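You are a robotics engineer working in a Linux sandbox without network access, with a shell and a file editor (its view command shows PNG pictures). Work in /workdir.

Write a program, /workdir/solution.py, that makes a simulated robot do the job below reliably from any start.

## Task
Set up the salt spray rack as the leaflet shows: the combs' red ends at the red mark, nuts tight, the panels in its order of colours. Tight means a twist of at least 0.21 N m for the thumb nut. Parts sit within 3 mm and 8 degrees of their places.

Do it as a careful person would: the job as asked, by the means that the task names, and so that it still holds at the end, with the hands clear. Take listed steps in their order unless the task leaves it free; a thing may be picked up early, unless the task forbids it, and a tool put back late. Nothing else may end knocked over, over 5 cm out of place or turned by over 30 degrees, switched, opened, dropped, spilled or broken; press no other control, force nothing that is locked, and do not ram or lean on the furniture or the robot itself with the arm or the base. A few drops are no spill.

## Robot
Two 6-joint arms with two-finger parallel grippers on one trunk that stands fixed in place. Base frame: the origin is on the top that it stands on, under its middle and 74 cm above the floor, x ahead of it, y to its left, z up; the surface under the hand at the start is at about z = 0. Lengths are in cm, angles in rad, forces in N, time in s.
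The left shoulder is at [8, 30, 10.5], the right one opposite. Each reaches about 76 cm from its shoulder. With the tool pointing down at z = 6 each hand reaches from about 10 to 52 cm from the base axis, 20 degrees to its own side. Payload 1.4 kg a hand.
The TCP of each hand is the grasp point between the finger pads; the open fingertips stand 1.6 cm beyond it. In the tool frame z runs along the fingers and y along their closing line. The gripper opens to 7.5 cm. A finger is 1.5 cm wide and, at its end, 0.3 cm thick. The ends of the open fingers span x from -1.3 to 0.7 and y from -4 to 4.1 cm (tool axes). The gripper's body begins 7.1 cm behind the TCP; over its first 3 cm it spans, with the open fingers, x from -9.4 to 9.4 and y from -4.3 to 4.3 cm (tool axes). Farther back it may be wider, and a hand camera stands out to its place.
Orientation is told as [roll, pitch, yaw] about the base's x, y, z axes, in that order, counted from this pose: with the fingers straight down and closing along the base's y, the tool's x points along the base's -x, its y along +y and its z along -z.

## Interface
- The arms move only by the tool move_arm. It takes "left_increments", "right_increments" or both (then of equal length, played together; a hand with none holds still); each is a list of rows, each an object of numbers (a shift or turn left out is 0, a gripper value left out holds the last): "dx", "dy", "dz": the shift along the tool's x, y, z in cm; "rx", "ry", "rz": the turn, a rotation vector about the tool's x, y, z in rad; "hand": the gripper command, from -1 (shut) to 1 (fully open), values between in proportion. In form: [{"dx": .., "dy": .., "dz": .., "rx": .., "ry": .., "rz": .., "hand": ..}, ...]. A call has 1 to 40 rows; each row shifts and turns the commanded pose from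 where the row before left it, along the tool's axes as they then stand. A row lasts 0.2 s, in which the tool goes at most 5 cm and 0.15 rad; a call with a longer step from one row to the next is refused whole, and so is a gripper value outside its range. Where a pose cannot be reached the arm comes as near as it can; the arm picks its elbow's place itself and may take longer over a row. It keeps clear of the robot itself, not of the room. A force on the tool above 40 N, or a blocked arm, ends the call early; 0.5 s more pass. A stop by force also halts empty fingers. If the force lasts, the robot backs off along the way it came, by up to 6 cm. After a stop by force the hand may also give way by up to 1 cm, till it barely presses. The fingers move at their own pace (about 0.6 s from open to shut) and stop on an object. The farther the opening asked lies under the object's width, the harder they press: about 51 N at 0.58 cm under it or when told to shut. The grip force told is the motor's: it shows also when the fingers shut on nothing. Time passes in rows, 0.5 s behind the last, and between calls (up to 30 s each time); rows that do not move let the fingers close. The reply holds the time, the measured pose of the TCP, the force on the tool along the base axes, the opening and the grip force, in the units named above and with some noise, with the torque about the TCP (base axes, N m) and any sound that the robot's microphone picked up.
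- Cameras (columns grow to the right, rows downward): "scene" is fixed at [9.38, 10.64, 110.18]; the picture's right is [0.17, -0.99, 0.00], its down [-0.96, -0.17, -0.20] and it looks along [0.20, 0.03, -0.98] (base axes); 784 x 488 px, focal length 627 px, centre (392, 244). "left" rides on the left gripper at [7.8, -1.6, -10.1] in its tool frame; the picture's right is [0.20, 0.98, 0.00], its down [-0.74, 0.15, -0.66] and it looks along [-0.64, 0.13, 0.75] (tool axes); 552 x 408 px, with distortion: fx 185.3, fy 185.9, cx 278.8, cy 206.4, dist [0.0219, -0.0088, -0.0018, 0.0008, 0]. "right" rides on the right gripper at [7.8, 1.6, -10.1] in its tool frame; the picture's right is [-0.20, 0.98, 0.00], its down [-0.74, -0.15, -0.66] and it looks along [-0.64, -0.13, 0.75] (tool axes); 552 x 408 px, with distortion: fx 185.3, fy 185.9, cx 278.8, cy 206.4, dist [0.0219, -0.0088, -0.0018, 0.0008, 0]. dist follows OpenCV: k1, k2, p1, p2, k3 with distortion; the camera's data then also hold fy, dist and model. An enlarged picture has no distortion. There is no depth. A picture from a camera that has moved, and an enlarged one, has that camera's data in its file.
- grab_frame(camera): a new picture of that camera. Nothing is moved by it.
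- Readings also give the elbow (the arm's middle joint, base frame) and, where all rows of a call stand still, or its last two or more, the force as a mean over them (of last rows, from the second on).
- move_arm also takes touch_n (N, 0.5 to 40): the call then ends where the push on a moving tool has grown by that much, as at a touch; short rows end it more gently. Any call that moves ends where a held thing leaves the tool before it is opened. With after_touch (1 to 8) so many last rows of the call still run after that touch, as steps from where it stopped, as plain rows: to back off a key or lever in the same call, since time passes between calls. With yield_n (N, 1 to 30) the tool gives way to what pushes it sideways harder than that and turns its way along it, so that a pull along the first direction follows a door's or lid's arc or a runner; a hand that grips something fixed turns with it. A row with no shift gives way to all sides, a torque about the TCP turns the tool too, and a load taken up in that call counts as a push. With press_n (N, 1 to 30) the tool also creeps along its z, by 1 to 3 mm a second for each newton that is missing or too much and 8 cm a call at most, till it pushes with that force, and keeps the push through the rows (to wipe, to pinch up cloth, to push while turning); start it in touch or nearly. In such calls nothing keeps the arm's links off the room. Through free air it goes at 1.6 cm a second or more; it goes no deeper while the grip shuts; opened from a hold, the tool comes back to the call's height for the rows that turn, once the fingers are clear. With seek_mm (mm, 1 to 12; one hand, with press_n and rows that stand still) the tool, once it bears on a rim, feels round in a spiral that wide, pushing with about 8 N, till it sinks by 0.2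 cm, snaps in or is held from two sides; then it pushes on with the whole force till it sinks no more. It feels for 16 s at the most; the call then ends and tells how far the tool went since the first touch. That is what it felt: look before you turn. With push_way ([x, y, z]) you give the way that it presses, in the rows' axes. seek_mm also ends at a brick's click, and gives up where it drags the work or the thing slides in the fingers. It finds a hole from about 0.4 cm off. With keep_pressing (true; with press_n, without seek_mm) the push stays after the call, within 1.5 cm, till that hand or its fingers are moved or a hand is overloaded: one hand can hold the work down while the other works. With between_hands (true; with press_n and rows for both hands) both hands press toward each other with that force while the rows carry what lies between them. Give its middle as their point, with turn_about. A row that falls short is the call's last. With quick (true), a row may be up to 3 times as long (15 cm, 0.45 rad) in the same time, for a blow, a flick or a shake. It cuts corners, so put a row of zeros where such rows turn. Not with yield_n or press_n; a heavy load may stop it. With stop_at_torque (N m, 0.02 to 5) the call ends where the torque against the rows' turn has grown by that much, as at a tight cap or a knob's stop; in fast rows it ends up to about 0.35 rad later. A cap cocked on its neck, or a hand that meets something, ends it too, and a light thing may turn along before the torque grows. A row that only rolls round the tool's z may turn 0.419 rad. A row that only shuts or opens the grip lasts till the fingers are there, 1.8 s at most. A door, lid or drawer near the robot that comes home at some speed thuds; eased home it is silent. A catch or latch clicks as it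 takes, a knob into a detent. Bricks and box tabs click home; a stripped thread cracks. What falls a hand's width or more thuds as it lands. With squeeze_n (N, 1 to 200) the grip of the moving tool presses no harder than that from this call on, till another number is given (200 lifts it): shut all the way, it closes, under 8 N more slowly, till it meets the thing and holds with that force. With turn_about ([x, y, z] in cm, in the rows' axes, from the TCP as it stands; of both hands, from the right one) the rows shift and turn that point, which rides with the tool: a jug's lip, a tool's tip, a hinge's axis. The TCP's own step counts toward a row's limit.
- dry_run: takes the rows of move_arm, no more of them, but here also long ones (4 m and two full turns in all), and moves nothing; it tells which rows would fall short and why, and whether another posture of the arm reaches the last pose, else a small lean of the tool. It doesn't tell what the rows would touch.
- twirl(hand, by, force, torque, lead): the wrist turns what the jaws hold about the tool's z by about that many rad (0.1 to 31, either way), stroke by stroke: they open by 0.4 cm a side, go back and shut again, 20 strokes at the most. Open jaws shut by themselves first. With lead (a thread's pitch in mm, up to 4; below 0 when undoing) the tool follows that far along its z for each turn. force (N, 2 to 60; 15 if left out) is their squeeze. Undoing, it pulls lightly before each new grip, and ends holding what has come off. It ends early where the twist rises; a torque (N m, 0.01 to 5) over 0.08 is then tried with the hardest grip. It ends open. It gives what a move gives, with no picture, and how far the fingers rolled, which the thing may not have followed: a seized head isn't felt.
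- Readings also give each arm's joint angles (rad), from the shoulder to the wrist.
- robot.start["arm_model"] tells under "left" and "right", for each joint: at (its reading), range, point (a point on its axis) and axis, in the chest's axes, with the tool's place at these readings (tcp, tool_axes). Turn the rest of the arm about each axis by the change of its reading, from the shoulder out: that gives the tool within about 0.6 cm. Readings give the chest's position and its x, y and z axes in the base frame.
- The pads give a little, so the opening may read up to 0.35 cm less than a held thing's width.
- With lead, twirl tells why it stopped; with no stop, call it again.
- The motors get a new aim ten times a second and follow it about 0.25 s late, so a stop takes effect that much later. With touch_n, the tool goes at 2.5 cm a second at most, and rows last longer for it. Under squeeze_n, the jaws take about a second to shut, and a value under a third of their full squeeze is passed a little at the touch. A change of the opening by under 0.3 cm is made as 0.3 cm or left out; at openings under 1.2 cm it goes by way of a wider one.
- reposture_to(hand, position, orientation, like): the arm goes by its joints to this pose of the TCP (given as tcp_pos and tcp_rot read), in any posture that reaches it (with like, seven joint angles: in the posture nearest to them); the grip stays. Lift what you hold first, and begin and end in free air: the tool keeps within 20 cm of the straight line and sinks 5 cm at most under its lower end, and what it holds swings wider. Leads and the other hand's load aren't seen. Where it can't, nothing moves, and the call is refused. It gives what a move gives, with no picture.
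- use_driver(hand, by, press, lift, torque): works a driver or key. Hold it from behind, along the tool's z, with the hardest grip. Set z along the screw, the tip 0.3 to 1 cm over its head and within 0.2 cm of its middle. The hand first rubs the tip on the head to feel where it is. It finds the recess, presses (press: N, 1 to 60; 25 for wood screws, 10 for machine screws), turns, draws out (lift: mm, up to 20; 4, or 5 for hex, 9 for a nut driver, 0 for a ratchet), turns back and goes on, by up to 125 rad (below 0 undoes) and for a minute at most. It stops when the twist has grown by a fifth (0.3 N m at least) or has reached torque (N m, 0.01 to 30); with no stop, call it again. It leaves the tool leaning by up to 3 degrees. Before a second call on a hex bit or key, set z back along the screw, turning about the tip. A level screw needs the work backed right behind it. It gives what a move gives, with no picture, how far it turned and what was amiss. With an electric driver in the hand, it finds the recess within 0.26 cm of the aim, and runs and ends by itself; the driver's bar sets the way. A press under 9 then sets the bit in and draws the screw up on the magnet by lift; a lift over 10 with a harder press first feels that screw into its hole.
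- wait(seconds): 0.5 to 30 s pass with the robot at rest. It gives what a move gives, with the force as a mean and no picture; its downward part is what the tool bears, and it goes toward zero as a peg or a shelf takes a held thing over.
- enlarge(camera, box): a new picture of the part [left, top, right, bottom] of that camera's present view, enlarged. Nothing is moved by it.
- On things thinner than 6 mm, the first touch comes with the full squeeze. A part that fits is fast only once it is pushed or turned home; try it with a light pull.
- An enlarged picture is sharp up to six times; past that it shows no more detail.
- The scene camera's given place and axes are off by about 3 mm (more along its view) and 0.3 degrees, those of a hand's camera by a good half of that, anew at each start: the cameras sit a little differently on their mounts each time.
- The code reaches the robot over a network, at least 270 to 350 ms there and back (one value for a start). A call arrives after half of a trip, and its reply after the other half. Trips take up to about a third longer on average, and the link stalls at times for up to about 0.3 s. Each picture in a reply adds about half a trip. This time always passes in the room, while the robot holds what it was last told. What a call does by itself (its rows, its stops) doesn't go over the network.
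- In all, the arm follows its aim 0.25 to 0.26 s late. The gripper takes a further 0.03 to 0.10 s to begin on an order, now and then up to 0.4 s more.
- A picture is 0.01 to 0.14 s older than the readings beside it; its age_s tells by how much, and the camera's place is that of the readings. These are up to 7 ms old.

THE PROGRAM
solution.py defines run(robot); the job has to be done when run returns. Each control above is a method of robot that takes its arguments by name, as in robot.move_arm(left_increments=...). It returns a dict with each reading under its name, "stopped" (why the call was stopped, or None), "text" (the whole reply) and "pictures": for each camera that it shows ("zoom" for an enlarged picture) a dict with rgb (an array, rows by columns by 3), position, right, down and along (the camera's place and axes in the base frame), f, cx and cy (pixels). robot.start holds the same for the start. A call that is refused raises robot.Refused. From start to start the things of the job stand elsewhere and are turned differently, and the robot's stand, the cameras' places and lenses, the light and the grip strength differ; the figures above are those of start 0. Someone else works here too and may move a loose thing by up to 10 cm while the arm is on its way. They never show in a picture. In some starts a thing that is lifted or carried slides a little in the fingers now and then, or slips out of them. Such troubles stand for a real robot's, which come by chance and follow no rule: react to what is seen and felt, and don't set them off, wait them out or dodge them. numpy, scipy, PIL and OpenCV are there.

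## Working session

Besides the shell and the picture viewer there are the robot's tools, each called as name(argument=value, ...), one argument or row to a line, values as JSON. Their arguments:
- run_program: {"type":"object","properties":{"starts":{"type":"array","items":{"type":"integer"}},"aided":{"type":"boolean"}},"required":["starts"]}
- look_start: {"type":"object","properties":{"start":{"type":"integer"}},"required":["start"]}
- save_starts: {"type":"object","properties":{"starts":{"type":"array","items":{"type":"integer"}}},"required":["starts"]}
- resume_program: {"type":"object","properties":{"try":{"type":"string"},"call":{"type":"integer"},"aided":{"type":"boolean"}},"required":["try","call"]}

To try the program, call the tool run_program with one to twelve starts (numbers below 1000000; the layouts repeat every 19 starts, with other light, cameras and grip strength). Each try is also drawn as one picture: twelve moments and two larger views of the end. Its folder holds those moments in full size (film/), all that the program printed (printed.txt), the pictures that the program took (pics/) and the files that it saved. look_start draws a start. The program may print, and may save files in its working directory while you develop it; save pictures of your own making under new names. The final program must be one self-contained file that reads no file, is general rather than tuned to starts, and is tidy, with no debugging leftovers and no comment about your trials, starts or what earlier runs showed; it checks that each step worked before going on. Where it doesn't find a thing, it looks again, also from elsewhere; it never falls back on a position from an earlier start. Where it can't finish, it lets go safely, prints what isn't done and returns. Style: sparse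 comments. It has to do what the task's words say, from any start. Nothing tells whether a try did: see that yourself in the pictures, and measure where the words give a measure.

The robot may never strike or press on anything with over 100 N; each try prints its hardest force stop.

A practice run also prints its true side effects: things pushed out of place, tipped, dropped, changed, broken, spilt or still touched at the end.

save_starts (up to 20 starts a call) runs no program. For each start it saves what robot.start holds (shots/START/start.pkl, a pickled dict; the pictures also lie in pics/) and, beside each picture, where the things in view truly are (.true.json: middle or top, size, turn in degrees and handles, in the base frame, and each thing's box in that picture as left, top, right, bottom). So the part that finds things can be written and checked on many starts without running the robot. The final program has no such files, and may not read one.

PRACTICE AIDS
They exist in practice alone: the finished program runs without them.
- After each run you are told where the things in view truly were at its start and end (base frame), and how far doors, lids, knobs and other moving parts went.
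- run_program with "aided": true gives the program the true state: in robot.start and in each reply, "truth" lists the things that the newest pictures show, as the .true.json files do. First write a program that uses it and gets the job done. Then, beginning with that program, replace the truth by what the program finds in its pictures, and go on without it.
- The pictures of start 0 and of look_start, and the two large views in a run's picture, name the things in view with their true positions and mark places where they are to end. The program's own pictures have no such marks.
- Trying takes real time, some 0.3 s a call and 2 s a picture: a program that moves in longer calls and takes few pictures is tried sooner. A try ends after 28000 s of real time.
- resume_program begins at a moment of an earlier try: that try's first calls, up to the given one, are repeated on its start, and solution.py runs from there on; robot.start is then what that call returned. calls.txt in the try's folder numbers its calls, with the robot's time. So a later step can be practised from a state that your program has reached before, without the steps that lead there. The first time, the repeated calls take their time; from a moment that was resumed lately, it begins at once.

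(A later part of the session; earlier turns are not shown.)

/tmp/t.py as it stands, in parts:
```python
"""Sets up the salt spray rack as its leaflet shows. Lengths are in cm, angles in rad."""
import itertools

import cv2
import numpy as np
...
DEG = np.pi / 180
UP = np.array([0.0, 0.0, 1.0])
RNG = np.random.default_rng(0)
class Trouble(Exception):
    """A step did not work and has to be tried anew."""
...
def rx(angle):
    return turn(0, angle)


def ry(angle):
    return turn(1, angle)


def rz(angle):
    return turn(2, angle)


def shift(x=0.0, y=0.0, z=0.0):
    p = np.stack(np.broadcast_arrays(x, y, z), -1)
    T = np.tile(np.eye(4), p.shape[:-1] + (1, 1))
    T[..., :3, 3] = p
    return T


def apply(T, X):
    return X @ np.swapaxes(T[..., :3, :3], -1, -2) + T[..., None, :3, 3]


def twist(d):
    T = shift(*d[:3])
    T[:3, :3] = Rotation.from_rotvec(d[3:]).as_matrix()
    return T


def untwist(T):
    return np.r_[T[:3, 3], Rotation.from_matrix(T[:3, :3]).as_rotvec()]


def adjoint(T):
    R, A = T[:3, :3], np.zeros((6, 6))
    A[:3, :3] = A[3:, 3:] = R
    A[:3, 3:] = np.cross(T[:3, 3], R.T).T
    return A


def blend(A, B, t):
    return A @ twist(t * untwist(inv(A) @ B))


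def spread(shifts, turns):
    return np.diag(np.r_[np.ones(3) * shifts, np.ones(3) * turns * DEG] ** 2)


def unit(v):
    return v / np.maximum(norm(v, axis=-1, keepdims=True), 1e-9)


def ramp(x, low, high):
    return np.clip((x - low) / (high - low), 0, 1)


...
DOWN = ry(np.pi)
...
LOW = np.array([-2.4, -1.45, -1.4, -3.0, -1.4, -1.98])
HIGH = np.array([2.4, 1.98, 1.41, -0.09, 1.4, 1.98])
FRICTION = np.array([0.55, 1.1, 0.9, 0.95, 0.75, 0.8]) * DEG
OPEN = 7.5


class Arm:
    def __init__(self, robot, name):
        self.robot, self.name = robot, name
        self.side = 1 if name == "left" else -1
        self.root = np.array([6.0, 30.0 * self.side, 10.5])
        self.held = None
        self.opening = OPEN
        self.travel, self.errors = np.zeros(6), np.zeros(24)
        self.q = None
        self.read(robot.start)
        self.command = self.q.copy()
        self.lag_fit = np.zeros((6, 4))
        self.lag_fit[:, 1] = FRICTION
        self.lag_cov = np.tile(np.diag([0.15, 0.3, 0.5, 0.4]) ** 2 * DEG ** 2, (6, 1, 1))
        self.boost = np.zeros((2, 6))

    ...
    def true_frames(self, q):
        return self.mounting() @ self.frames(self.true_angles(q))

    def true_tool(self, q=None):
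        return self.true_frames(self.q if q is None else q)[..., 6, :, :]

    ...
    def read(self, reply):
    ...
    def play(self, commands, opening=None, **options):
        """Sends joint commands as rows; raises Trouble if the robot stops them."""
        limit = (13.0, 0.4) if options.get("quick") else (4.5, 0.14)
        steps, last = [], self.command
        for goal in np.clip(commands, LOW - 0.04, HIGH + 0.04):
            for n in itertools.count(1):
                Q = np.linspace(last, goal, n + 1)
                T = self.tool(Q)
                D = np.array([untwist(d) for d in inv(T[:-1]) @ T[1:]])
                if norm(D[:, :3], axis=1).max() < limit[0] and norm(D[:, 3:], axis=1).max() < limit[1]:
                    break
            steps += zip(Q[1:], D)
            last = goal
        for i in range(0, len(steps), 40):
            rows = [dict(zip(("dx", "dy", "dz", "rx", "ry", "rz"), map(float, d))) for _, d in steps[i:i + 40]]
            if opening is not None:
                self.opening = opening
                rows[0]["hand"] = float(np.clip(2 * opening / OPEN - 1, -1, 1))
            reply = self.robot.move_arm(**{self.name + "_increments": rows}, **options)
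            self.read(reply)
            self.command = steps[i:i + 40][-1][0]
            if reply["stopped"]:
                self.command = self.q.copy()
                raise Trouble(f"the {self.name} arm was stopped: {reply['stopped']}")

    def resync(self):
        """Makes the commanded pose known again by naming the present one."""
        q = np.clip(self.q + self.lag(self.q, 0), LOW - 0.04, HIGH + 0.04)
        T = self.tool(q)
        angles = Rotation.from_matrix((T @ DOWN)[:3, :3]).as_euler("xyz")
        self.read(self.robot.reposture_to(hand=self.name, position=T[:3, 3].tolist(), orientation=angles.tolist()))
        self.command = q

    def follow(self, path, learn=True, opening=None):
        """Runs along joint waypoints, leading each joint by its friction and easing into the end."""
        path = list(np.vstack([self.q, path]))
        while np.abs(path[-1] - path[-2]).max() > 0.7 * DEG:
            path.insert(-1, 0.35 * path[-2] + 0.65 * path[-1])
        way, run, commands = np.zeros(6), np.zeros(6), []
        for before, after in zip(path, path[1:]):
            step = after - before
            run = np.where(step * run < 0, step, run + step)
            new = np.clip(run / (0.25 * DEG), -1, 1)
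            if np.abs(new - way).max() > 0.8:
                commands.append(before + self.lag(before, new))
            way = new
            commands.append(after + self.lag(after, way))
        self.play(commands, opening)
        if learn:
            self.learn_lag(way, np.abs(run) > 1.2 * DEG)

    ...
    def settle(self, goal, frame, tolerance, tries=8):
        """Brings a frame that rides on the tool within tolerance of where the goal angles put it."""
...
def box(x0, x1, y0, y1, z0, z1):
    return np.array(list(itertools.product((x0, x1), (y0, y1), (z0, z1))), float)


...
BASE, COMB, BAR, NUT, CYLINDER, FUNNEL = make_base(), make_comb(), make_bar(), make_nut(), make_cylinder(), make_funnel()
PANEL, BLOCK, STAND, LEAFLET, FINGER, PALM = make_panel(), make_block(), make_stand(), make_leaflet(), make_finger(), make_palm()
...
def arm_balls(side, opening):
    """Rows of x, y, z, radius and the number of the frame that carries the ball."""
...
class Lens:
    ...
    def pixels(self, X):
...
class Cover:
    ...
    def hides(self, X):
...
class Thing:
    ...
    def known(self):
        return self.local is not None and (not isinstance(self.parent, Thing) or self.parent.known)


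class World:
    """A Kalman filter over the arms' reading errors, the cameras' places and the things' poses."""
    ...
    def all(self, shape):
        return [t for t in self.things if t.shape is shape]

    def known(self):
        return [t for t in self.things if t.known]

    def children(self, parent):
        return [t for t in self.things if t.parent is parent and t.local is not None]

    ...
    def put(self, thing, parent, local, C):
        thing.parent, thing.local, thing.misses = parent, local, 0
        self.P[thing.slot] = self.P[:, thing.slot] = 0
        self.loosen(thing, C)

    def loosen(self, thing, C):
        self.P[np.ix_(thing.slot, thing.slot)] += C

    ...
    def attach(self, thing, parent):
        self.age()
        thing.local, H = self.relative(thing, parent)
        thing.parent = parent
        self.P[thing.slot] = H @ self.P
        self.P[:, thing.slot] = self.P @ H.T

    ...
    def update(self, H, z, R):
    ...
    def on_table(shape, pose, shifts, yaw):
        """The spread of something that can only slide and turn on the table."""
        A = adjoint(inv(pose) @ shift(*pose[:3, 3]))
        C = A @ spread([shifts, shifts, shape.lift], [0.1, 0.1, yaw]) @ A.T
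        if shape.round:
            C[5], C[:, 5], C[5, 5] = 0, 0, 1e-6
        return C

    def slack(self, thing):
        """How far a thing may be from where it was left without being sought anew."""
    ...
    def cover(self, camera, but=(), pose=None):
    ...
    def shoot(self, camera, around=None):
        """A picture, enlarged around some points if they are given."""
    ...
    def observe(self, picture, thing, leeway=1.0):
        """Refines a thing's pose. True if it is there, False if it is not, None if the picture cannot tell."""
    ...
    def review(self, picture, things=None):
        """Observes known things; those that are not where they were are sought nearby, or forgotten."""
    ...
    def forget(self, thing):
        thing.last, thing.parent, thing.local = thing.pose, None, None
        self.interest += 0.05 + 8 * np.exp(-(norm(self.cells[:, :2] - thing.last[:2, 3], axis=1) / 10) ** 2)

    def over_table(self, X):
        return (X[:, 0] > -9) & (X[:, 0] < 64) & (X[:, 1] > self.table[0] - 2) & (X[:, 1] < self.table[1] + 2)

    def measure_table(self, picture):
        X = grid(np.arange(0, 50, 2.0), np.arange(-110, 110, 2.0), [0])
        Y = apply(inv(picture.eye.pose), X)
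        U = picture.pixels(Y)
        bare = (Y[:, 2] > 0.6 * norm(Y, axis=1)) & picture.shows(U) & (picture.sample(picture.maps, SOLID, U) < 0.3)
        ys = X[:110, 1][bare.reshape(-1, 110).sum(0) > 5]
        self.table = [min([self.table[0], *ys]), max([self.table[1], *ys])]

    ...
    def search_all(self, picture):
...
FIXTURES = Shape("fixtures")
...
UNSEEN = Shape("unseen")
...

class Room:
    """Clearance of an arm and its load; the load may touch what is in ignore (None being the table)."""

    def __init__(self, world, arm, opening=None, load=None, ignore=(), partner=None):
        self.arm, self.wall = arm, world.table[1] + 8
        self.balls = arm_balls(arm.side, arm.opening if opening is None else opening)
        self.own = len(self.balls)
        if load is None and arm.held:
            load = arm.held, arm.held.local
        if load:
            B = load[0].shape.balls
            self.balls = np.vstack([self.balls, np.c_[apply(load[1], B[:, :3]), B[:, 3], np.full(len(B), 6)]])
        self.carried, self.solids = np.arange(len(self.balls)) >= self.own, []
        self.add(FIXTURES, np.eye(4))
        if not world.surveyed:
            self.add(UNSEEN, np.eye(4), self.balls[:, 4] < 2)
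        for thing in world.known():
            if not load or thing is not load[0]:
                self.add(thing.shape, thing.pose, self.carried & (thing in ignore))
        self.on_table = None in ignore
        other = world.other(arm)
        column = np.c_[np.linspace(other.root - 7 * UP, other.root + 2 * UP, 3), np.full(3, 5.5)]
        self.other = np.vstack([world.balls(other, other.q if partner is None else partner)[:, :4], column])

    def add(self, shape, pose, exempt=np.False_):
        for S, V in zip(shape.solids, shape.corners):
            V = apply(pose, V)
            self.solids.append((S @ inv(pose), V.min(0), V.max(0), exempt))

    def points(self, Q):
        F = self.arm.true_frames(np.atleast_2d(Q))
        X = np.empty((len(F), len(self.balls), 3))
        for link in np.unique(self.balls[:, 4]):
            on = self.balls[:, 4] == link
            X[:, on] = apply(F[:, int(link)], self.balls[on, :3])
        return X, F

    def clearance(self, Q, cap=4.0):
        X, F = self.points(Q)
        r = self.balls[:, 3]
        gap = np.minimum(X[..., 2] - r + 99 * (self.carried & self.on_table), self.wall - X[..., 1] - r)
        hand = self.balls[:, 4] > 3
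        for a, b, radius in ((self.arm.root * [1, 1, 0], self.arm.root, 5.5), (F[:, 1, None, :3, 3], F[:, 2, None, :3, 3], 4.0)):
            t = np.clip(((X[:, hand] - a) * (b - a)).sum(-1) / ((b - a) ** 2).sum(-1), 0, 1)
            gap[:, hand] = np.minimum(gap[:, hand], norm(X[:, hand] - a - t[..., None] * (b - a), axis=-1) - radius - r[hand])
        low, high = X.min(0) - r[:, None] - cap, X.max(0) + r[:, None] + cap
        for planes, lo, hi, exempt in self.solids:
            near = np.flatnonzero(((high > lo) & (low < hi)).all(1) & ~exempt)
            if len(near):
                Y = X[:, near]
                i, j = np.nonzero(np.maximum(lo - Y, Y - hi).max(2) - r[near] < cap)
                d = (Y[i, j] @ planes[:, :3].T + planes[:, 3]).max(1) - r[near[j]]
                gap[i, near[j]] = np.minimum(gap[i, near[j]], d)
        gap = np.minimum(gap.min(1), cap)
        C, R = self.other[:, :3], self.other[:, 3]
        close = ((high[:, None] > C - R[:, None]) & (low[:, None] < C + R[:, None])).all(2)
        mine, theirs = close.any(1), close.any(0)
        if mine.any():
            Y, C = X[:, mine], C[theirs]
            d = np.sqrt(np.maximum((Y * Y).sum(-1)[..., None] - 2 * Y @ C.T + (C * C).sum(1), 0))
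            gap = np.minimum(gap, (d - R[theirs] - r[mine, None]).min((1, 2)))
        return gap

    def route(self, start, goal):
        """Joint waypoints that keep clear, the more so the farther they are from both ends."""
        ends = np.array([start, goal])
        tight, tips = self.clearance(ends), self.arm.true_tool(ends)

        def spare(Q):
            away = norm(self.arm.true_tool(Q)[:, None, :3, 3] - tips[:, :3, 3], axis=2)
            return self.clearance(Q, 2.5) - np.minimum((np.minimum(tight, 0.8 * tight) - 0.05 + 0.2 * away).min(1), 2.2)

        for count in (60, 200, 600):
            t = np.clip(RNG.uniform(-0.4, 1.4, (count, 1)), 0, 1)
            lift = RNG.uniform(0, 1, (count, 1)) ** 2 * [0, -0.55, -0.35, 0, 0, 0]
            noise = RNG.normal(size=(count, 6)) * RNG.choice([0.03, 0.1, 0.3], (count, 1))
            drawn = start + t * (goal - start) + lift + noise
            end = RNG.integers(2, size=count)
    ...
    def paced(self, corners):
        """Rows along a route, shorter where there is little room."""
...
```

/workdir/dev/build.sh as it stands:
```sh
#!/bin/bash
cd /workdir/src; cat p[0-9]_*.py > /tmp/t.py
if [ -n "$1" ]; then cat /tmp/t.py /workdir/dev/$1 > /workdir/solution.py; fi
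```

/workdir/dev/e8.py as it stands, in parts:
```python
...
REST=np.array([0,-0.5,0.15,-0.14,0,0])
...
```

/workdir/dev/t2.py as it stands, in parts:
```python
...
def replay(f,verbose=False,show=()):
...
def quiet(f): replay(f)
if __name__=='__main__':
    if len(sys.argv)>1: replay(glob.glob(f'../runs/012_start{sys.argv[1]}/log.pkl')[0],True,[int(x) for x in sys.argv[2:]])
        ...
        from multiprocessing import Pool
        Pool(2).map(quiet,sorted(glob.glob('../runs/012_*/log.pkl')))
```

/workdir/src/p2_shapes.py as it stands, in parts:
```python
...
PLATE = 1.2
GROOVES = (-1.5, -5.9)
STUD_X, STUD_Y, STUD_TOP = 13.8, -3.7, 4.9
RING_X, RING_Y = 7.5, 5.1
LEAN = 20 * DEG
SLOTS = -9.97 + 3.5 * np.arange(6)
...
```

```bash
cd /workdir; python3 - <<'EOF'
s=open('src/p5_plan.py').read()
old=s[s.index("class Room:"):s.index("    def route(")]
new='''class Room:
    """Clearance of an arm and its load; the load may touch what is in touch (None being the table)."""

    def __init__(self, world, arm, without=None, touch=(), partner=None):
        self.arm, self.wall = arm, world.table[1] + 8
        self.balls = arm_balls(arm.side, 0.0)
        own = len(self.balls)
        if arm.held and arm.held is not without:
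            B = arm.held.shape.balls
            self.balls = np.vstack([self.balls, np.c_[apply(arm.held.local, B[:, :3]), B[:, 3], np.full(len(B), 6)]])
        index = np.arange(len(self.balls))
        self.carried, self.solids = index >= own, []
        self.finger = np.select([index < len(FINGER.balls), index < 2 * len(FINGER.balls)], [1, -1], 0)
        self.add(FIXTURES, np.eye(4))
        if not world.surveyed:
            self.add(UNSEEN, np.eye(4), self.balls[:, 4] < 2)
        for thing in world.known():
            if thing is not without and thing is not arm.held:
                self.add(thing.shape, thing.pose, self.carried & (thing in touch))
        self.on_table = None in touch
        other = world.other(arm)
        column = np.c_[np.linspace(other.root - 7 * UP, other.root + 2 * UP, 3), np.full(3, 5.5)]
        self.other = np.vstack([world.balls(other, other.q if partner is None else partner)[:, :4], column])

    def add(self, shape, pose, exempt=np.False_):
        for S, V in zip(shape.solids, shape.corners):
            V = apply(pose, V)
            self.solids.append((S @ inv(pose), V.min(0), V.max(0), exempt))

    def points(self, Q, opening=None):
        F = self.arm.true_frames(np.atleast_2d(Q))
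        X = np.empty((len(F), len(self.balls), 3))
        for link in np.unique(self.balls[:, 4]):
            on = self.balls[:, 4] == link
            X[:, on] = apply(F[:, int(link)], self.balls[on, :3])
        half = np.reshape(self.arm.width if opening is None else opening, (-1, 1)) / 2
        return X + self.finger[:, None] * (half * F[:, 6, :3, 1])[:, None], F

    def gaps(self, X, r, cap, exempting=True):
        """The distance of each set of balls from the things in the room."""
        gap = np.minimum(self.wall - X[..., 1] - r, cap)
        low, high = X.min(0) - r[:, None] - cap, X.max(0) + r[:, None] + cap
        for planes, lo, hi, exempt in self.solids:
            near = np.flatnonzero(((high > lo) & (low < hi)).all(1) & ~(exempt if exempting else np.False_))
            if len(near):
                Y = X[:, near]
                outside = np.maximum(lo - Y, Y - hi).max(2)
                i, j = np.nonzero(outside - r[near] < cap)
                d = np.maximum((Y[i, j] @ planes[:, :3].T + planes[:, 3]).max(1), outside[i, j]) - r[near[j]]
                gap[i, near[j]] = np.minimum(gap[i, near[j]], d)
        return gap.min(1)

    def clearance(self, Q, cap=4.0, opening=None):
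        X, F = self.points(Q, opening)
        r, hand = self.balls[:, 3], self.balls[:, 4] > 3
        height = X[..., 2] - r + 99 * (self.carried & self.on_table)
        height += np.abs(self.finger) * np.interp(height, (0.05, 0.2, 1.2), (0, 0.7, 0))
        gap = np.minimum(height.min(1), self.gaps(X, r, cap))
        for a, b, radius in ((self.arm.root * [1, 1, 0], self.arm.root, 5.5), (F[:, 1, None, :3, 3], F[:, 2, None, :3, 3], 4.0)):
            t = np.clip(((X[:, hand] - a) * (b - a)).sum(-1) / ((b - a) ** 2).sum(-1), 0, 1)
            gap = np.minimum(gap, (norm(X[:, hand] - a - t[..., None] * (b - a), axis=-1) - radius - r[hand]).min(1))
        C, R = self.other[:, :3], self.other[:, 3]
        reach = r[:, None, None] + R[:, None] + cap
        close = ((X.max(0)[:, None] + reach > C) & (X.min(0)[:, None] - reach < C)).all(2)
        mine, theirs = close.any(1), close.any(0)
        if mine.any():
            gap = np.minimum(gap, between(X[:, mine], r[mine], C[theirs], R[theirs]))
        return gap

'''
s=s.replace(old,new)
s=s.replace('''class Room:''','''def between(X, r, Y, R):
    """The least distance between two sets of balls."""
    X, Y = X.astype(np.float32), Y.astype(np.float32)
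    squares = (X * X).sum(-1)[..., None] - 2 * X @ np.swapaxes(Y, -1, -2) + (Y * Y).sum(-1)[..., None, :]
    return (np.sqrt(np.maximum(squares, 0)) - (R + r[:, None]).astype(np.float32)).min((-1, -2))


class Room:''')
open('src/p5_plan.py','w').write(s)
s=open('src/p1_arm.py').read()
s=s.replace("        self.held = None\n        self.opening = OPEN\n","        self.held = self.family = None\n")
s=s.replace("""            if opening is not None:
                self.opening = opening
""","""            if opening is not None:
""")
s=s.replace("def follow(self, path, learn=True, opening=None):","def follow(self, path, learn=True):").replace("self.play(commands, opening)\n","self.play(commands)\n")
s=s.replace("""    def resync(self):""","""    def open(self, opening):
        self.play([self.command], min(opening, OPEN))

    def shut(self, squeeze):
        self.play([self.command], 0, squeeze_n=squeeze)

    def resync(self):""")
s=s.replace("OPEN = 7.5\n","OPEN = 7.5\nREST = np.array([0, -0.5, 0.15, -0.14, 0, 0])\n")
open('src/p1_arm.py','w').write(s)
s=open('src/p0_geom.py').read()
s=s.replace("import itertools\n","import itertools\nfrom collections import namedtuple\n")
open('src/p0_geom.py','w').write(s)
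EOF
cat > src/p6_grips.py <<'EOF'


# ---------------------------------------------------------------- grips

class Handling:
    """How a part is held and set in: its grips (tool poses in its frame), and how deep and exact its seat is."""

    def __init__(self, shape, squeeze, depth, tolerance, relays):
        self.shape, self.squeeze, self.depth = shape, squeeze, depth
        self.tolerance = np.array(tolerance) * np.repeat([1, DEG], 3)
        self.relays = np.array([shape.rests[i] for i in relays])
        self.twins = rz(np.arange(0, 360, 15) * DEG) if shape.round else np.array(shape.twins)
        self.grips, self.widths, self.costs, self.final = np.zeros((0, 4, 4)), [], [], []

    def add(self, frame, width, pitches, beyond, cost=0.0, per_pitch=0.3, final=180):
        """Grips that close along the frame's y, with its origin so far beyond the TCP."""
        hand = arm_balls(0, width + 1.0)
        hand = hand[hand[:, 4] == 6]
        for pitch, flip in itertools.product(pitches, (0,) if self.shape.round else (0, np.pi)):
            G = frame @ ry(pitch * DEG) @ rz(flip) @ DOWN @ shift(z=-beyond)
            X = apply(G, hand[:, :3])
            if min(((X @ S[:, :3].T + S[:, 3]).max(1) - hand[:, 3]).min() for S in self.shape.solids) > 0.2:
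                self.grips = np.vstack([self.grips, G[None]])
                self.widths = np.r_[self.widths, width]
                self.costs = np.r_[self.costs, cost + per_pitch * abs(pitch) / 30]
                self.final = np.r_[self.final, 0 if abs(pitch) <= final else np.inf]


def make_handling():
    comb = Handling(COMB, 200, 0.45, (0.07, 0.05, 0.12, 1.5, 0.4, 0.15), [0])
    for x in (-9, -6, -3, -1.5, 0, 1.5, 3, 6, 9):
        comb.add(shift(x, 0, 2.05), 1.2, range(-40, 41, 10), 0.7, 0.04 * x * x, 0.5, final=180 if abs(x) < 7 else -1)
    for x, k in itertools.product((-7, -3, 3, 7), (-1, 1)):
        comb.add(shift(x, 0, 1.6) @ rx(k * np.pi / 2), 3.2, range(-30, 31, 15), 1.35, 2 + 0.04 * x * x, final=-1)
    bar = Handling(BAR, 200, 2.7, (0.07, 0.07, 0.15, 1.2, 1.2, 1.5), [0])
    for y, (beyond, cost) in itertools.product((-2.2, -1.5, -0.75, 0, 0.75, 1.5, 2.2), ((1.37, 0), (1.6, 0.6))):
        bar.add(shift(y=y) @ rz(np.pi / 2), 2.0, (-40, -30, -20, -10, 0, 10, 20, 30, 40), beyond, cost + 0.3 * abs(y), 0.5)
    for y in (-2, 0, 2):
        bar.add(shift(y=y) @ ry(np.pi / 2) @ rz(np.pi / 2), 1.0, range(-45, 46, 15), 1.2, 2, final=-1)
    nut = Handling(NUT, 200, 0.0, (0.05, 0.05, 0.12, 1.0, 1.0, 4), [0, 1, 2])
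    nut.add(shift(z=1.1), 2.8, range(-180, 180, 15), 1.1, 0, 0.5, final=0)
    nut.add(shift(z=0.8) @ rx(np.pi / 2), 1.6, (0,), 1.0, 2, final=-1)
    cylinder = Handling(CYLINDER, 25, 0.5, (0.06, 0.06, 0.12, 1.0, 1.0, 4), [0])
    for z, cost in ((8.4, 0), (7, 0.2), (5.5, 0.5), (3, 1)):
        cylinder.add(shift(z=z), 2.9, range(-130, 131, 10), 0.3, cost, 0.2)
    funnel = Handling(FUNNEL, 15, 4.4, (0.08, 0.08, 0.12, 1.0, 1.0, 4), [2])
    funnel.add(shift(z=7.4), 5.8, range(-180, 180, 10), 0.5, 0, 0.2)
    funnel.add(shift(z=1.8), 0.8, [k * p for k in (-1, 1) for p in range(80, 181, 20)], 0.9, 1, 0, final=-1)
    panel = Handling(PANEL, 200, 2.55, (0.06, 0.1, 0.15, 0.8, 1.0, 0.7), [])
    for y, z, cost in ((0, 8.7, 0), (1.1, 8.7, 0.1), (2.2, 8.7, 0.3), (2.2, 7, 0.6), (2.2, 5, 1), (2.2, 2.5, 2), (0, 1.3, 2)):
        for k in (-1, 1) if y else (1,):
            pitches = [p for p in range(-180, 180, 12) if np.sin(p * DEG) * -k * y / 3.5 + np.cos(p * DEG) * (z - 5) / 5 > 0.3]
            panel.add(shift(0, k * y, z) @ rz(np.pi / 2), 0.2, pitches, 0.7, cost, 0.2)
    return {h.shape: h for h in (comb, bar, nut, cylinder, funnel, panel)}


HANDLING = make_handling()
BACK, LET_GO = 3.5, 0.8
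Place = namedtuple("Place", "parent pose depth")
Way = namedtuple("Way", "cost arm family twin opening")


def frame_of(place):
    return place.parent.pose @ place.pose if place.parent else place.pose


def lift_of(thing):
    """The shift that takes a thing clear of where it lies."""
    if isinstance(thing.parent, Thing):
        return (HANDLING[thing.shape].depth + 1.5) * thing.pose[:3, 2] * np.sign(thing.pose[2, 2])
    return 3 * UP


def strain(arm, T, lift):
    """Joint angles at, behind and above tool poses, and a cost for nearness to limits and for a low camera."""
    q, room = arm.reach(np.stack([T, T @ shift(z=-BACK), shift(*lift) @ T]))
    room, height = room.min(0), T[..., 2, :3] @ arm.camera.local[:3, 3]
    return q, np.where(room > 0.03, 1.2 * ramp(room, 0.3, 0.03) + 1.5 * ramp(height, 8, 0), np.inf)


class Planner:
    """Finds the next move that brings a part toward its place: directly, by way of the table or from hand to hand."""

    def __init__(self, world, thing, place, chance):
        self.world, self.thing, self.place, self.chance = world, thing, place, chance
        self.handling = HANDLING[thing.shape]
        self.grips = self.handling.grips.copy()
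        self.holder = thing.parent if isinstance(thing.parent, Arm) else None
        if self.holder:
            self.grips[self.holder.family] = inv(thing.local)
        self.rooms = {arm: Room(world, arm, without=thing, partner=REST) for arm in world.arms}

    def ways(self, arm, poses, costs, lift, gaps, limit):
        """For each grip the cheapest way to use it on the part at one of these poses; costs only rank them."""
        families = np.flatnonzero(np.isfinite(costs))
        q, cost = strain(arm, poses[:, None] @ self.grips[families], lift)
        rank = (cost + costs[families] - 0.4 * RNG.gumbel(size=cost.shape)).ravel()
        j, i = np.unravel_index(np.argsort(rank)[:min(limit, np.isfinite(rank).sum())], cost.shape)
        found = {}
        for gap, extra in gaps if len(i) else ():
            opening = np.minimum(self.handling.widths[families[i]] + gap, OPEN)
            clear = np.min([self.rooms[arm].clearance(Q[j, i], 1.5, opening) for Q in q], 0)
            total = cost[j, i] + extra + 2 * ramp(clear, 1.0, 0.1) + self.chance * RNG.uniform(size=len(i))
            for k in np.flatnonzero(clear > 0.08):
                way = Way(total[k], arm, families[i[k]], j[k], opening[k])
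                found[way.family] = min(way, found.get(way.family, way), key=lambda w: w.cost)
        return found

    def taking(self, arm, pose, costs, lift, limit):
        return self.ways(arm, pose @ self.handling.twins, costs, lift, ((2.0, 0), (1.1, 0.8)), limit)

    def leaving(self, arm, pose, costs, lift, limit):
        return self.ways(arm, pose @ self.handling.twins, costs, lift, ((LET_GO, 0),), limit)

    def costs(self, ways):
        costs = self.handling.costs + np.inf
        costs[list(ways)] = [w.cost + self.handling.costs[w.family] for w in ways.values()]
        return costs

    def starts(self, arm, costs, limit):
        if self.holder:
            return {arm.family: Way(0.0, arm, arm.family, 0, 0)} if arm is self.holder else {}
        return self.taking(arm, self.thing.pose, costs, lift_of(self.thing), limit)

    def plan(self):
        """The cost, the first grip and, for a part in hand, what is to be done with it."""
        arms, target, h = self.world.arms, frame_of(self.place), self.handling
        lift = (self.place.depth + 1.5) * target[:3, 2]
        best = (np.inf, None, None)
        for limit in (200, 500, 1500):
            costs = {arm: h.costs + h.final for arm in arms}
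            ends = {arm: self.leaving(arm, target, costs[arm], lift, limit) for arm in arms}
            if self.holder:
                only = np.where(np.arange(len(h.costs)) == self.holder.family, h.final, np.inf)
                ends[self.holder].update(self.leaving(self.holder, target, only, lift, limit))
            for arm in arms:
                for family, start in self.starts(arm, self.costs(ends[arm]), limit // 2).items():
                    if family in ends[arm]:
                        end = ends[arm][family]
                        best = min(best, (start.cost + end.cost + h.costs[family], start, (self.place, h.twins[end.twin])), key=first)
            if best[0] > 6:
                starts = {arm: self.starts(arm, h.costs, limit) for arm in arms}
                best = min([best, *self.relays(starts, ends)], key=first)
                for giver, taker in (arms, arms[::-1]) if best[0] > 12 and self.thing.shape is not NUT else ():
                    best = min([best, *self.handovers(starts[giver], ends[taker], 30 * limit)], key=first)
            if best[1]:
                return best
        raise Trouble(f"no way to bring the {self.thing} to its place")

    def draw(self, ways, size):
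        costs = self.costs(ways)
        odds = np.exp(-0.7 * (costs - costs.min()))
        families = RNG.choice(len(costs), size, p=odds / odds.sum())
        return families, costs[families], RNG.integers(len(self.handling.twins), size=size)

    def free_spots(self, count):
        h, balls = self.handling, self.thing.shape.balls
        y = np.clip(RNG.normal(size=count) * RNG.choice([10, 35], count), self.world.table[0] + 12, self.world.table[1] - 12)
        spots = shift(RNG.uniform(8, 50, count), y) @ rz(RNG.uniform(0, 2 * np.pi, count))
        rests = h.relays[RNG.integers(len(h.relays), size=count)]
        X = apply(spots @ rests, balls[:, :3])
        gap = self.rooms[self.world.arms[0]].gaps(X, balls[:, 3], 3.0, exempting=False)
        free = (gap > 1.5) & (X[..., 0].min(1) > 0) & (np.abs(X[..., 1]).max(1) < 60)
        for arm in self.world.arms:
            free &= norm(X[..., :2] - arm.root[:2], axis=2).min(1) > 9
        return spots[free], rests[free], ramp(gap[free], 3, 1.5)

    def relays(self, starts, ends):
        if not len(self.handling.relays):
            return
        spots, rests, guess = self.free_spots(700)
        X, crowding = spots @ rests, guess.copy()
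        for side in (starts, ends):
            least = np.full(len(X), np.inf)
            for arm, ways in side.items():
                if ways and len(X):
                    families, costs, twins = self.draw(ways, (len(X), 20))
                    T = X[:, None] @ self.handling.twins[twins] @ self.grips[families]
                    least = np.minimum(least, (strain(arm, T, 3 * UP)[1] + costs).min(1))
            guess = guess + least
        for k in np.argsort(guess)[:min(8, np.isfinite(guess).sum())]:
            down, up = ([(way.cost + self.costs(ways)[family], ways[family], way) for arm, ways in side.items() if ways
                         for family, way in act(arm, X[k], self.costs(ways), 3 * UP, 30).items()]
                        for side, act in ((starts, self.leaving), (ends, self.taking)))
            if down and up:
                cost, start, way = min(down, key=first)
                yield (3 + crowding[k] + cost + min(up, key=first)[0], start,
                       (Place(None, spots[k], 0.0), rests[k] @ self.handling.twins[way.twin]))

    def handovers(self, starts, ends, count):
        if not starts or not ends:
            return
        giver, taker, h = next(iter(starts.values())).arm, next(iter(ends.values())).arm, self.handling
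        (a, cost_a, _), (b, cost_b, twins) = self.draw(starts, count), self.draw(ends, count)
        Q = RNG.uniform([0.4, -0.6, -0.8, -1.6, -1.0, -1.7], [1.4, 0.7, 1.0, -0.25, 1.0, 1.7], (count, 6))
        A = giver.true_tool(Q * [-giver.side, 1, 1, 1, 1, 1])
        B = A @ inv(self.grips[a]) @ h.twins[twins] @ self.grips[b]
        (qa, strain_a), (qb, strain_b) = strain(giver, A, 0 * UP), strain(taker, B, 0 * UP)
        cost = cost_a + cost_b + 0.5 * (strain_a + strain_b) + ramp(A[:, 2, 3], 20, 40) + np.where(A[:, 2, 3] < 14, np.inf, 0)
        k = RNG.permutation(np.flatnonzero(np.isfinite(cost)))[:count // 12]
        if not len(k):
            return
        opening = np.minimum(h.widths[b[k]] + 2.0, OPEN)
        give, take, clear = self.rooms[giver], self.rooms[taker], np.full(len(k), 2.0)
        for i, j in ((0, 0), (0, 1), (1, 0)):
            n = np.flatnonzero(clear > 0.5)
            X, Y = give.points(qa[i, k[n]], h.widths[a[k[n]]] + 1.2)[0], take.points(qb[j, k[n]], opening[n])[0]
            clear[n] = np.minimum.reduce([clear[n], between(X, give.balls[:, 3], Y, take.balls[:, 3]),
                                          X[..., 2].min(1) - 6, Y[..., 2].min(1) - 6]) if len(n) else 0
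        total = 5 + cost[k] + 3 * ramp(clear, 2, 0.5)
        for n in [n for n in np.argsort(total) if clear[n] > 0.5][:8]:
            i, carried = k[n], apply(A[k[n]] @ inv(self.grips[a[k[n]]]), h.shape.balls[:, :3])
            alone = [Room(self.world, arm, self.thing, partner=REST * [0, 3, 1, 1, 1, 1]).clearance(q[:2, i], 2.0).min()
                     for arm, q in ((giver, qa), (taker, qb))]
            if min(*alone, give.gaps(carried[None], h.shape.balls[:, 3], 2.0, exempting=False)[0]) > 1.5:
                yield total[n], starts[a[i]], (A[i], Way(0.0, taker, b[i], twins[i], opening[n]))


def first(items):
    return items[0]
EOF
cat > src/p7_job.py <<'EOF'


# ---------------------------------------------------------------- the job

COLOURS = {"red": (0.6, 0, -1.1), "blue": (-0.3, 0.38, -1.0), "green": (-0.55, -0.3, -0.75),
           "gold": (0.1, -0.45, -0.7), "silver": (-0.1, -0.02, -0.7), "black": (-0.05, -0.03, -1.35)}


def name_colours(tints):
    """Gives six tints one name each, or None if that is in doubt."""
    if tints[:, 3].min() < 40:
        return None
    cost = (((tints[:, None, :3] / tints[:, None, 3:] - np.array(list(COLOURS.values()))) * [1, 1, 0.5]) ** 2).sum(2)
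    orders = np.array(list(itertools.permutations(range(6))))
    totals = cost[np.arange(6), orders].sum(1)
    best, second = np.argsort(totals)[:2]
    return [list(COLOURS)[i] for i in orders[best]] if totals[second] - totals[best] > 0.06 else None


def around(point, radius):
    return point + box(-radius, radius, -radius, radius, -0.5 * radius, 0.5 * radius)


def moved(shape, A, B):
    corners = np.vstack(shape.corners)
    return norm(apply(A, corners) - apply(B, corners), axis=1).max()


class Job:
    def __init__(self, robot):
        self.robot, self.world = robot, World(robot)
        self.arms, self.base = self.world.arms, self.world.base
        self.placed = {}

    # ------------------------------------------------------------ moving

    def travel(self, arm, q, touch=()):
        room = Room(self.world, arm, touch=touch)
        arm.follow(room.paced(room.route(arm.q, q)))

    def glide(self, arm, poses, step=0.8, learn=False):
        """Moves the tool along straight lines through some poses."""
        rows, last = [], arm.true_tool()
        for pose in poses:
            d = untwist(inv(last) @ pose)
            count = int(max(norm(d[:3]), 12 * norm(d[3:])) / step) + 1
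            rows += [blend(last, pose, t) for t in np.arange(1, count + 1) / count]
            last = pose
        Q, room = arm.reach(np.array(rows))
        if room[-1] < -0.03:
            raise Trouble(f"out of reach of the {arm.name} arm")
        arm.follow(np.clip(Q, LOW, HIGH), learn)

    def stand_off(self, arm, pose, distances):
        """Goes to the first of the poses at these distances that is in reach and clear."""
        Q, room = arm.reach(np.array([pose(d) for d in distances]))
        clear = Room(self.world, arm).clearance(Q, 1.0)
        good = np.flatnonzero((room > 0.01) & (clear >= clear[-1] - 0.05))
        if not len(good):
            raise Trouble(f"out of reach of the {arm.name} arm")
        self.travel(arm, Q[good[0]])
        return distances[good[0]]

    def park(self, arm):
        if np.abs(arm.q - REST).max() > 0.1:
            self.travel(arm, REST)

    # ------------------------------------------------------------ looking

    def look(self, camera, points=None, things=None):
        picture = self.world.shoot(camera, points)
        seen = self.world.review(picture, things)
        if things is None:
            if not self.world.surveyed:
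                self.world.measure_table(picture)
            self.world.search_all(picture)
        return seen

    def viewpoint(self, point):
        """An empty arm and joint angles from which its camera sees a point well."""
        options = []
        for arm in self.arms:
            if not arm.held:
                Q = RNG.uniform([-1.7, -0.9, -0.8, -1.3, -0.7, -1.8], [1.7, 0.9, 1.0, -0.15, 0.7, 1.8], (8000, 6))
                T = arm.true_tool(Q)
                Y = apply(inv(T @ arm.camera.local), point[None])[:, 0]
                U, rise = arm.camera.lens.pixels(Y), unit((T @ arm.camera.local)[:, :3, 3] - point)[:, 2]
                good = (Y[:, 2] > 10) & (np.abs(U - [276, 105]) < [150, 60]).all(1) & (T[:, 2, 3] > 14)
                cost = np.abs(norm(Y, axis=1) - 24) + 15 * np.abs(rise - 0.8) + RNG.uniform(0, 12, len(Q))
                best = np.flatnonzero(good)[np.argsort(cost[good])[:30]]
                if len(best):
                    options += [(cost[i], arm, Q[i]) for i in best[Room(self.world, arm).clearance(Q[best]) > 3]]
        for _, arm, q in sorted(options, key=first):
            pose = arm.true_tool(q) @ arm.camera.local
            if not self.world.cover(arm.camera, pose=pose).hides(apply(inv(pose), point[None] + 3 * UP))[0]:
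                return arm, q
        return min(options, key=first)[1:] if options else None

    def look_at(self, point, radius):
        choice = self.viewpoint(point)
        if choice is None:
            return self.look(self.world.cameras["scene"], around(point, 2 * radius))
        arm, q = choice
        if not self.world.other(arm).held:
            self.park(self.world.other(arm))
        if not arm.held:
            arm.open(OPEN)
        self.travel(arm, q)
        seen = self.look(arm.camera)
        return {**seen, **{t: s for t, s in self.look(arm.camera, around(point, radius)).items() if s is not None}}

    def look_round(self, wanted, tries):
        """Looks from here and there, most of all where little has been seen, till these things are found."""
        world = self.world
        for _ in range(tries):
            unsure = [t for t in wanted if t.known and t.sightings < 2]
            if unsure:
                self.look_at(unsure[0].pose[:3, 3], 10)
            elif all(t.known for t in wanted):
                return
            else:
                odds = world.interest ** 2 * world.over_table(world.cells)
                self.look_at(world.cells[RNG.choice(len(odds), p=odds / odds.sum())], 12)

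    def survey(self):
        world, scene = self.world, self.world.cameras["scene"]
        for arm in self.arms:
            arm.resync()
            arm.follow([arm.q + [0, -0.15, -0.1, 0, 0, 0], REST])
        self.look(scene)
        for y in np.linspace(world.table[0] + 25, world.table[1] - 25, 3):
            self.look(scene, box(5, 58, y - 20, y + 20, 0, 5))
        for arm in self.arms:
            for swing in (-0.85, 0, 0.85):
                q = REST + [swing * arm.side, 0, 0, 0, 0, 0]
                if Room(world, arm).clearance(q)[0] > 2 and (swing <= 0 or abs(world.table[arm.side > 0]) > 60):
                    self.travel(arm, q)
                    self.look(arm.camera)
            self.park(arm)
        self.look_round(world.things, 14)
        world.surveyed = True

    def colour_order(self):
        """Reads the leaflet's row of panels from the red end, and names the panels."""
        world, panels = self.world, self.world.all(PANEL)
        for _ in range(8):
            self.look_round([world.leaflet, world.block], 10)
            order, names = name_colours(world.leaflet.tints), name_colours(np.array([p.tints[0] for p in panels]))
            if order and names:
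                return [panels[names.index(colour)] for colour in order], order
            thing, point = (world.block, 6 * UP) if order else (world.leaflet, LEAFLET.patches[3][0])
            if thing.known:
                self.look_at(apply(thing.pose, point[None])[0], 10)
        raise Trouble("the colours cannot be told")

    # ------------------------------------------------------------ taking

    def grasp(self, thing, way):
        world, arm, handling = self.world, way.arm, HANDLING[thing.shape]
        twin, G, planned = handling.twins[way.twin], handling.grips[way.family], thing.pose

        def goal(back):
            return thing.pose @ twin @ G @ shift(z=-back)

        def check(seen):
            if True not in seen or not thing.known or moved(thing.shape, planned, thing.pose) > 1.3:
                raise Trouble(f"the {thing} is not where it was")

        def close_look():
            return self.look(arm.camera, around(goal(-1)[:3, 3], 3.5), [thing]).get(thing)

        arm.open(way.opening)
        back = self.stand_off(arm, goal, (7, 5, BACK))
        check([self.look(arm.camera).get(thing), thing.known and close_look()])
        above = goal(BACK)
        try:
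            self.glide(arm, [goal(back - 1), goal(1.5)], learn=True)
            check([close_look() is not False])
            self.glide(arm, [goal(0)], 0.5)
            arm.settle(arm.reach(goal(0))[0], shift(z=0.8), np.array([0.12, 0.09, 0.12, 0.02, 0.03, 0.02]), 4)
            arm.shut(handling.squeeze)
            if abs(arm.width + 0.1 - handling.widths[way.family]) > 0.45:
                raise Trouble(f"the fingers missed the {thing}")
        except Trouble:
            arm.open(way.opening)
            self.glide(arm, [above])
            raise
        slip = untwist(inv(goal(0)) @ arm.true_tool()) * [1, 0, 1, 0, 1, 0]
        A = adjoint(G @ shift(z=0.8))
        world.put(thing, arm, inv(G @ twist(slip)), A @ spread([0.15, 0.03, 0.15], [1, 2, 1]) @ A.T)
        arm.held, arm.family = thing, way.family

    def check_hold(self, arm):
        """Makes sure that the part is in the hand, and sees how."""
        thing = arm.held
        for leeway, points in ((1, None), (3, around(arm.true_tool()[:3, 3], 6)), (6, None)):
            if self.world.observe(self.world.shoot(arm.camera, points), thing, leeway):
                return
        raise Trouble(f"the {thing} is not seen in the hand")

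    def pick(self, thing, way):
        self.park(self.world.other(way.arm))
        lift = lift_of(thing)
        self.grasp(thing, way)
        self.glide(way.arm, [shift(*lift) @ way.arm.true_tool()], 0.6)
        self.check_hold(way.arm)

    def let_go(self, arm, width, gap):
        arm.held = None
        arm.open(width + gap)
        self.glide(arm, [arm.true_tool() @ shift(z=-BACK)])

    def hand_over(self, thing, pose, way):
        giver, width = thing.parent, HANDLING[thing.shape].widths[thing.parent.family]
        self.park(way.arm)
        self.travel(giver, giver.reach(pose)[0])
        self.check_hold(giver)
        self.grasp(thing, way)
        self.let_go(giver, width, 1.2)
        self.check_hold(way.arm)
        self.park(giver)

    # ------------------------------------------------------------ setting down

    def offset(self, thing, place):
        """A part's pose in its place's frame, turned to the nearest pose that looks the same."""
        M = inv(frame_of(place)) @ thing.pose
        if thing.shape.round:
            return M @ rz(-np.arctan2(M[1, 0] - M[0, 1], M[0, 0] + M[1, 1]))
        return max(M @ np.array(thing.shape.twins), key=np.trace)

    def height(self, thing, place):
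        """How far the highest point of a part's underside is above where it belongs."""
        corners = np.vstack(thing.shape.corners)
        feet = corners[corners[:, 2] < corners[:, 2].min() + 0.01]
        return (apply(self.offset(thing, place), feet) - feet)[:, 2].max()

    def seated(self, thing, place, within=0.25):
        M, middle = self.offset(thing, place), np.vstack(thing.shape.corners).mean(0)[None]
        return (norm(apply(M, middle) - middle) < within and norm(untwist(M)[3:]) < 6 * DEG
                and self.height(thing, place) < within)

    def watch(self, arm, thing, place):
        """Close looks at a part and its seat."""
        things = [self.base, *self.world.children(self.base), *([thing] if thing.parent is arm else [])]
        F = frame_of(place) @ shift(z=place.depth)
        spots = {COMB: [(-11, 0, 1, 5), (11, 0, 1, 5)], PANEL: [(0, 0, 1.5, 5)], FUNNEL: [(0, 0, 1.5, 5)]}
        seen = [self.look(arm.camera, around(apply(F, np.array([s[:3]]))[0], s[3]), things)
                for s in spots.get(thing.shape, [(0, 0, 0, 4.5)])]
        return any(s.get(thing) for s in seen)

    def steer(self, arm, thing, place, goal):
        """Looks and corrects till the part in hand is seen at its goal."""
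        tolerance = HANDLING[thing.shape].tolerance
        for attempt in range(5):
            if not self.watch(arm, thing, place):
                self.check_hold(arm)
            frame = inv(goal()) @ frame_of(place) @ shift(z=(inv(frame_of(place)) @ goal() @ thing.local)[2, 3])
            error = np.abs(untwist(inv(arm.true_tool() @ frame) @ goal() @ frame) / tolerance).max()
            if error > 1:
                arm.settle(arm.reach(goal())[0], frame, 0.8 * tolerance, 5)
            if error < 1.7:
                return

    def bring(self, arm, thing, place, twin):
        """Carries a part to just above its seat; returns the tool's pose for any height of the part."""
        def goal(height):
            return frame_of(place) @ shift(z=height) @ twin @ inv(thing.local)

        self.park(self.world.other(arm))
        planned = frame_of(place)
        above = self.stand_off(arm, goal, place.depth + np.array([4, 2.5, 1.5]))
        seen = self.look(arm.camera)
        if not seen.get(thing):
            self.check_hold(arm)
        if place.parent and (not self.base.known or seen.get(self.base) is False or moved(thing.shape, planned, frame_of(place)) > 1.3):
            raise Trouble("the base is not where it was")
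        if place.parent:
            self.watch(arm, thing, place)
        self.glide(arm, [goal(above - 0.5), goal(place.depth + 0.4)], 0.6, learn=True)
        return goal

    def set_down(self, thing, place, twin):
        arm, world = thing.parent, self.world
        self.glide(arm, [self.bring(arm, thing, place, twin)(-0.15)], 0.3)
        pose = frame_of(place) @ twin
        pose[:2, 3] = thing.pose[:2, 3]
        world.put(thing, None, pose, world.on_table(thing.shape, pose, 0.3, 2))
        self.let_go(arm, HANDLING[thing.shape].widths[arm.family], 1.2)
        self.look(arm.camera)

    def insert(self, thing, place, twin):
        arm, world = thing.parent, self.world
        goal = self.bring(arm, thing, place, twin)
        for attempt in range(6):
            self.steer(arm, thing, place, lambda: goal(place.depth + 0.3))
            for height in ([place.depth - 0.6] if place.depth > 1 else []) + [-0.25]:
                self.glide(arm, [goal(height)], 0.3)
                world.loosen(thing, 0.1 * world.slack(thing))
                self.watch(arm, thing, place)
                if self.height(thing, place) > max(height + 0.35, 0.2):
                    break
            else:
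                if self.seated(thing, place):
                    break
            up = frame_of(place)[:3, 2] * max(place.depth + 0.4 - self.offset(thing, place)[2, 3], 0.4)
            self.glide(arm, [shift(*up) @ arm.true_tool()], 0.4)
        else:
            raise Trouble(f"the {thing} does not go into its place")
        self.leave(arm, thing, place)

    def leave(self, arm, thing, place):
        self.world.attach(thing, self.base)
        self.world.loosen(thing, spread(0.06, 1.5 if thing.shape is not COMB else 0.2))
        self.let_go(arm, HANDLING[thing.shape].widths[arm.family], LET_GO)
        if not self.watch(arm, thing, place) and not self.look(arm.camera).get(thing):
            self.world.forget(thing)
        elif self.seated(thing, place, 0.3):
            self.placed[thing] = place

    def deliver(self, parts, place):
        """Brings one of some equal parts to a place."""
        world, troubles = self.world, 0
        while troubles < 10:
            try:
                if any(t in self.placed for t in parts):
                    return
                held = [t for t in parts if isinstance(t.parent, Arm)]
                self.look_round([self.base], 10)
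                if not any(t.known for t in parts):
                    self.look_round(parts[:1], 10)
                plans = []
                for thing in held or [t for t in parts if t.known]:
                    try:
                        plans.append((*Planner(world, thing, place, 0.2 + 0.5 * troubles).plan(), thing))
                    except Trouble:
                        pass
                if not plans:
                    raise Trouble(f"no way to bring a {parts[0]} to its place")
                _, way, (where, how), thing = min(plans, key=first)
                if not held:
                    self.pick(thing, way)
                elif isinstance(how, Way):
                    self.hand_over(thing, where, how)
                elif where is place:
                    troubles += 1
                    self.insert(thing, place, how)
                else:
                    troubles += 1
                    self.set_down(thing, where, how)
            except Trouble as trouble:
                troubles += 1
                self.recover(trouble)
        raise Trouble(f"a {parts[0]} could not be put in its place")

    def recover(self, trouble):
        pass

    def fit_all(self, shape, poses):
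        for pose in poses:
            place = Place(self.base, pose, HANDLING[shape].depth)
            if not any(np.allclose(p.pose, pose) for p in self.placed.values()):
                self.deliver([t for t in self.world.all(shape) if t not in self.placed], place)
EOF
cd dev; ./build.sh; cd /tmp; time python3 -c "
import t
for h in t.HANDLING.values(): print(h.shape.name,len(h.grips),(h.final==0).sum())"
```

```text
comb 206 96
bar 294 252
nut 25 1
cylinder 89 89
funnel 41 30
panel 180 180
real	0m0.818s
user	0m0.680s
sys	0m0.150s
```

```bash
cd /workdir/dev; cat > pk.py <<'EOF'
import pickle,io
def registry(ns):
    R={k:v for k,v in ns.items() if isinstance(v,(type,ns['Shape'])) and (not isinstance(v,type) or k in('Arm','Thing','World','Lens','Job','Place','Way','Picture','Shape'))}
    return R
def dump(obj,f,ns,robot=None):
    R={id(v):k for k,v in registry(ns).items()}
    if robot is not None: R[id(robot)]='robot'
    class P(pickle.Pickler):
        def persistent_id(s,o): return R.get(id(o))
        def reducer_override(s,o):
            if isinstance(o,tuple) and hasattr(o,'_fields'): return type(o),tuple(o)
            return NotImplemented
    with open(f,'wb') as h: P(h,protocol=4).dump(obj)
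def load(f,ns,robot=None):
    R=registry(ns); R['robot']=robot
    class U(pickle.Unpickler):
        def persistent_load(s,k): return R[k]
    return U(open(f,'rb')).load()
EOF
cat > mkworlds.py <<'EOF'
from t2 import *
import pk
def one(f):
    w=replay(f); w.surveyed=True; pk.dump(w,'/workdir/worlds/'+f.split('/')[-2][4:]+'.pkl',vars(TT),w.robot); sys.stdout.flush()
if __name__=='__main__':
    from multiprocessing import Pool
    Pool(2).map(one,sorted(glob.glob('../runs/012_*/log.pkl')))
EOF
cat > t13.py <<'EOF'
from viz import *
import pk
STEPS=[(COMB,shift(0,y,PLATE)) for y in GROOVES]+[(BAR,shift(k*STUD_X,STUD_Y,PLATE+1.5)) for k in(-1,1)]+[(NUT,shift(k*STUD_X,STUD_Y,STUD_TOP)) for k in(-1,1)]+[(PANEL,shift(x,STUD_Y,PLATE+0.8)@ry(LEAN)) for x in SLOTS[::-1]]+[(CYLINDER,shift(k*RING_X,RING_Y,PLATE)) for k in(-1,1)]+[(FUNNEL,shift(k*RING_X,RING_Y,6.82)) for k in(-1,1)]
def sim(f):
    w=pk.load(f,vars(TT)); out=[]; placed=set(); t0=time.time()
    for a in w.arms: a.q=REST.copy()
    order=list(np.array(w.all(PANEL))[[2,4,1,5,0,3]])
    for shape,pose in STEPS:
        parts=[order.pop(0)] if shape is PANEL else [t for t in w.all(shape) if t not in placed and t.known]
        place=Place(w.base,pose,HANDLING[shape].depth); s=shape.name[:3]+':'; h=HANDLING[shape]
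        for it in range(8):
            held=[t for t in parts if isinstance(t.parent,Arm)]; plans=[]
            for t in held or parts:
                try: plans.append((*Planner(w,t,place,0.2).plan(),t))
                except Trouble: pass
            if not plans:
                s+='FAIL'
                for t in held: t.parent.held=None
                for t in (held or parts)[:1]: t.parent,t.local=w.base,pose; placed.add(t)
                break
            c,way,(where,how),t=min(plans,key=first)
            if not held: t.parent,t.local=way.arm,inv(h.grips[way.family]); way.arm.held,way.arm.family=t,way.family; s+=f'{way.arm.name[0].upper()}{c:.0f}'
            elif isinstance(how,Way): t.parent.held=None; t.parent,t.local=how.arm,inv(h.grips[how.family]); how.arm.held,how.arm.family=t,how.family; s+='h'
            elif where is place: t.parent.held=None; t.parent,t.local=w.base,pose@(shift(z=-1.7) if shape is NUT else np.eye(4)); placed.add(t); break
            else: t.parent.held=None; t.parent,t.local=None,where.pose@how; s+='r'
        out.append(s)
    print(f.split('/')[-1],f'{time.time()-t0:.0f}s',*out,flush=True)
if __name__=='__main__':
    from multiprocessing import Pool
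    Pool(2).map(sim,[f'../worlds/start{s}.pkl' for s in sys.argv[1:]] or sorted(glob.glob('../worlds/*.pkl')),1)
EOF
mkdir -p ../worlds; export OMP_NUM_THREADS=1 OPENBLAS_NUM_THREADS=1; python3 mkworlds.py; time python3 t13.py
```

```text
012_start10 9s ['funnel:1.3', 'nut:8.8'] []
012_start0 11s [] []
012_start15 13s [] []
012_start17 11s ['nut:14.0', 'bar:2.2'] []
012_start2 8s ['funnel:1.4', 'nut:17.6'] []
012_start5 10s [] []
012_start7 10s ['funnel:1.5', 'nut:19.2'] []
012_start8 8s ['nut:14.6'] []
start0.pkl 2s com:L1 com:L2 bar:L4 bar:R3 nut:L1 nut:R1 pan:L2 pan:L2 pan:L2 pan:L2 pan:L1 pan:L1 cyl:L0 cyl:R1 fun:L1 fun:R1
start10.pkl 4s com:R0 com:L1 bar:R3 bar:R3 nut:R1 nut:R0 pan:FAIL pan:R4 pan:FAIL pan:R1 pan:FAIL pan:L3 cyl:L0 cyl:R0 fun:R1 fun:R1
start15.pkl 3s com:R1 com:L4rL0 bar:R3 bar:R11rR3 nut:R0 nut:R1 pan:L0 pan:L0 pan:L0 pan:L0 pan:L0 pan:L0 cyl:R0 cyl:L1 fun:R1 fun:R1
start2.pkl 1s com:L1 com:L1 bar:L3 bar:L4 nut:L1 nut:L0 pan:L2 pan:L1 pan:L1 pan:L1 pan:L1 pan:L1 cyl:L1 cyl:L1 fun:L1 fun:L1
start17.pkl 3s com:L1 com:L1 bar:FAIL bar:L15h nut:L1 nut:L1 pan:L3 pan:L3 pan:L2 pan:L3 pan:L2 pan:L2 cyl:L1 cyl:R1 fun:L1 fun:L2
start5.pkl 2s com:L0 com:L1 bar:L4 bar:FAIL nut:L0 nut:L0 pan:L2 pan:L2 pan:L3 pan:L1 pan:FAIL pan:L1 cyl:L1 cyl:R3 fun:L1 fun:L2
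start7.pkl 3s com:R0 com:L2 bar:R3 bar:FAIL nut:R0 nut:R0 pan:R5 pan:FAIL pan:FAIL pan:FAIL pan:R2 pan:R2 cyl:R1 cyl:R4 fun:R1 fun:FAIL
start8.pkl 3s com:R1 com:L1 bar:R3 bar:FAIL nut:R1 nut:R1 pan:FAIL pan:R5 pan:FAIL pan:R1 pan:L8 pan:R2 cyl:R0 cyl:R0 fun:R1 fun:R1
real	0m11.585s
user	0m20.393s
sys	0m0.877s
```

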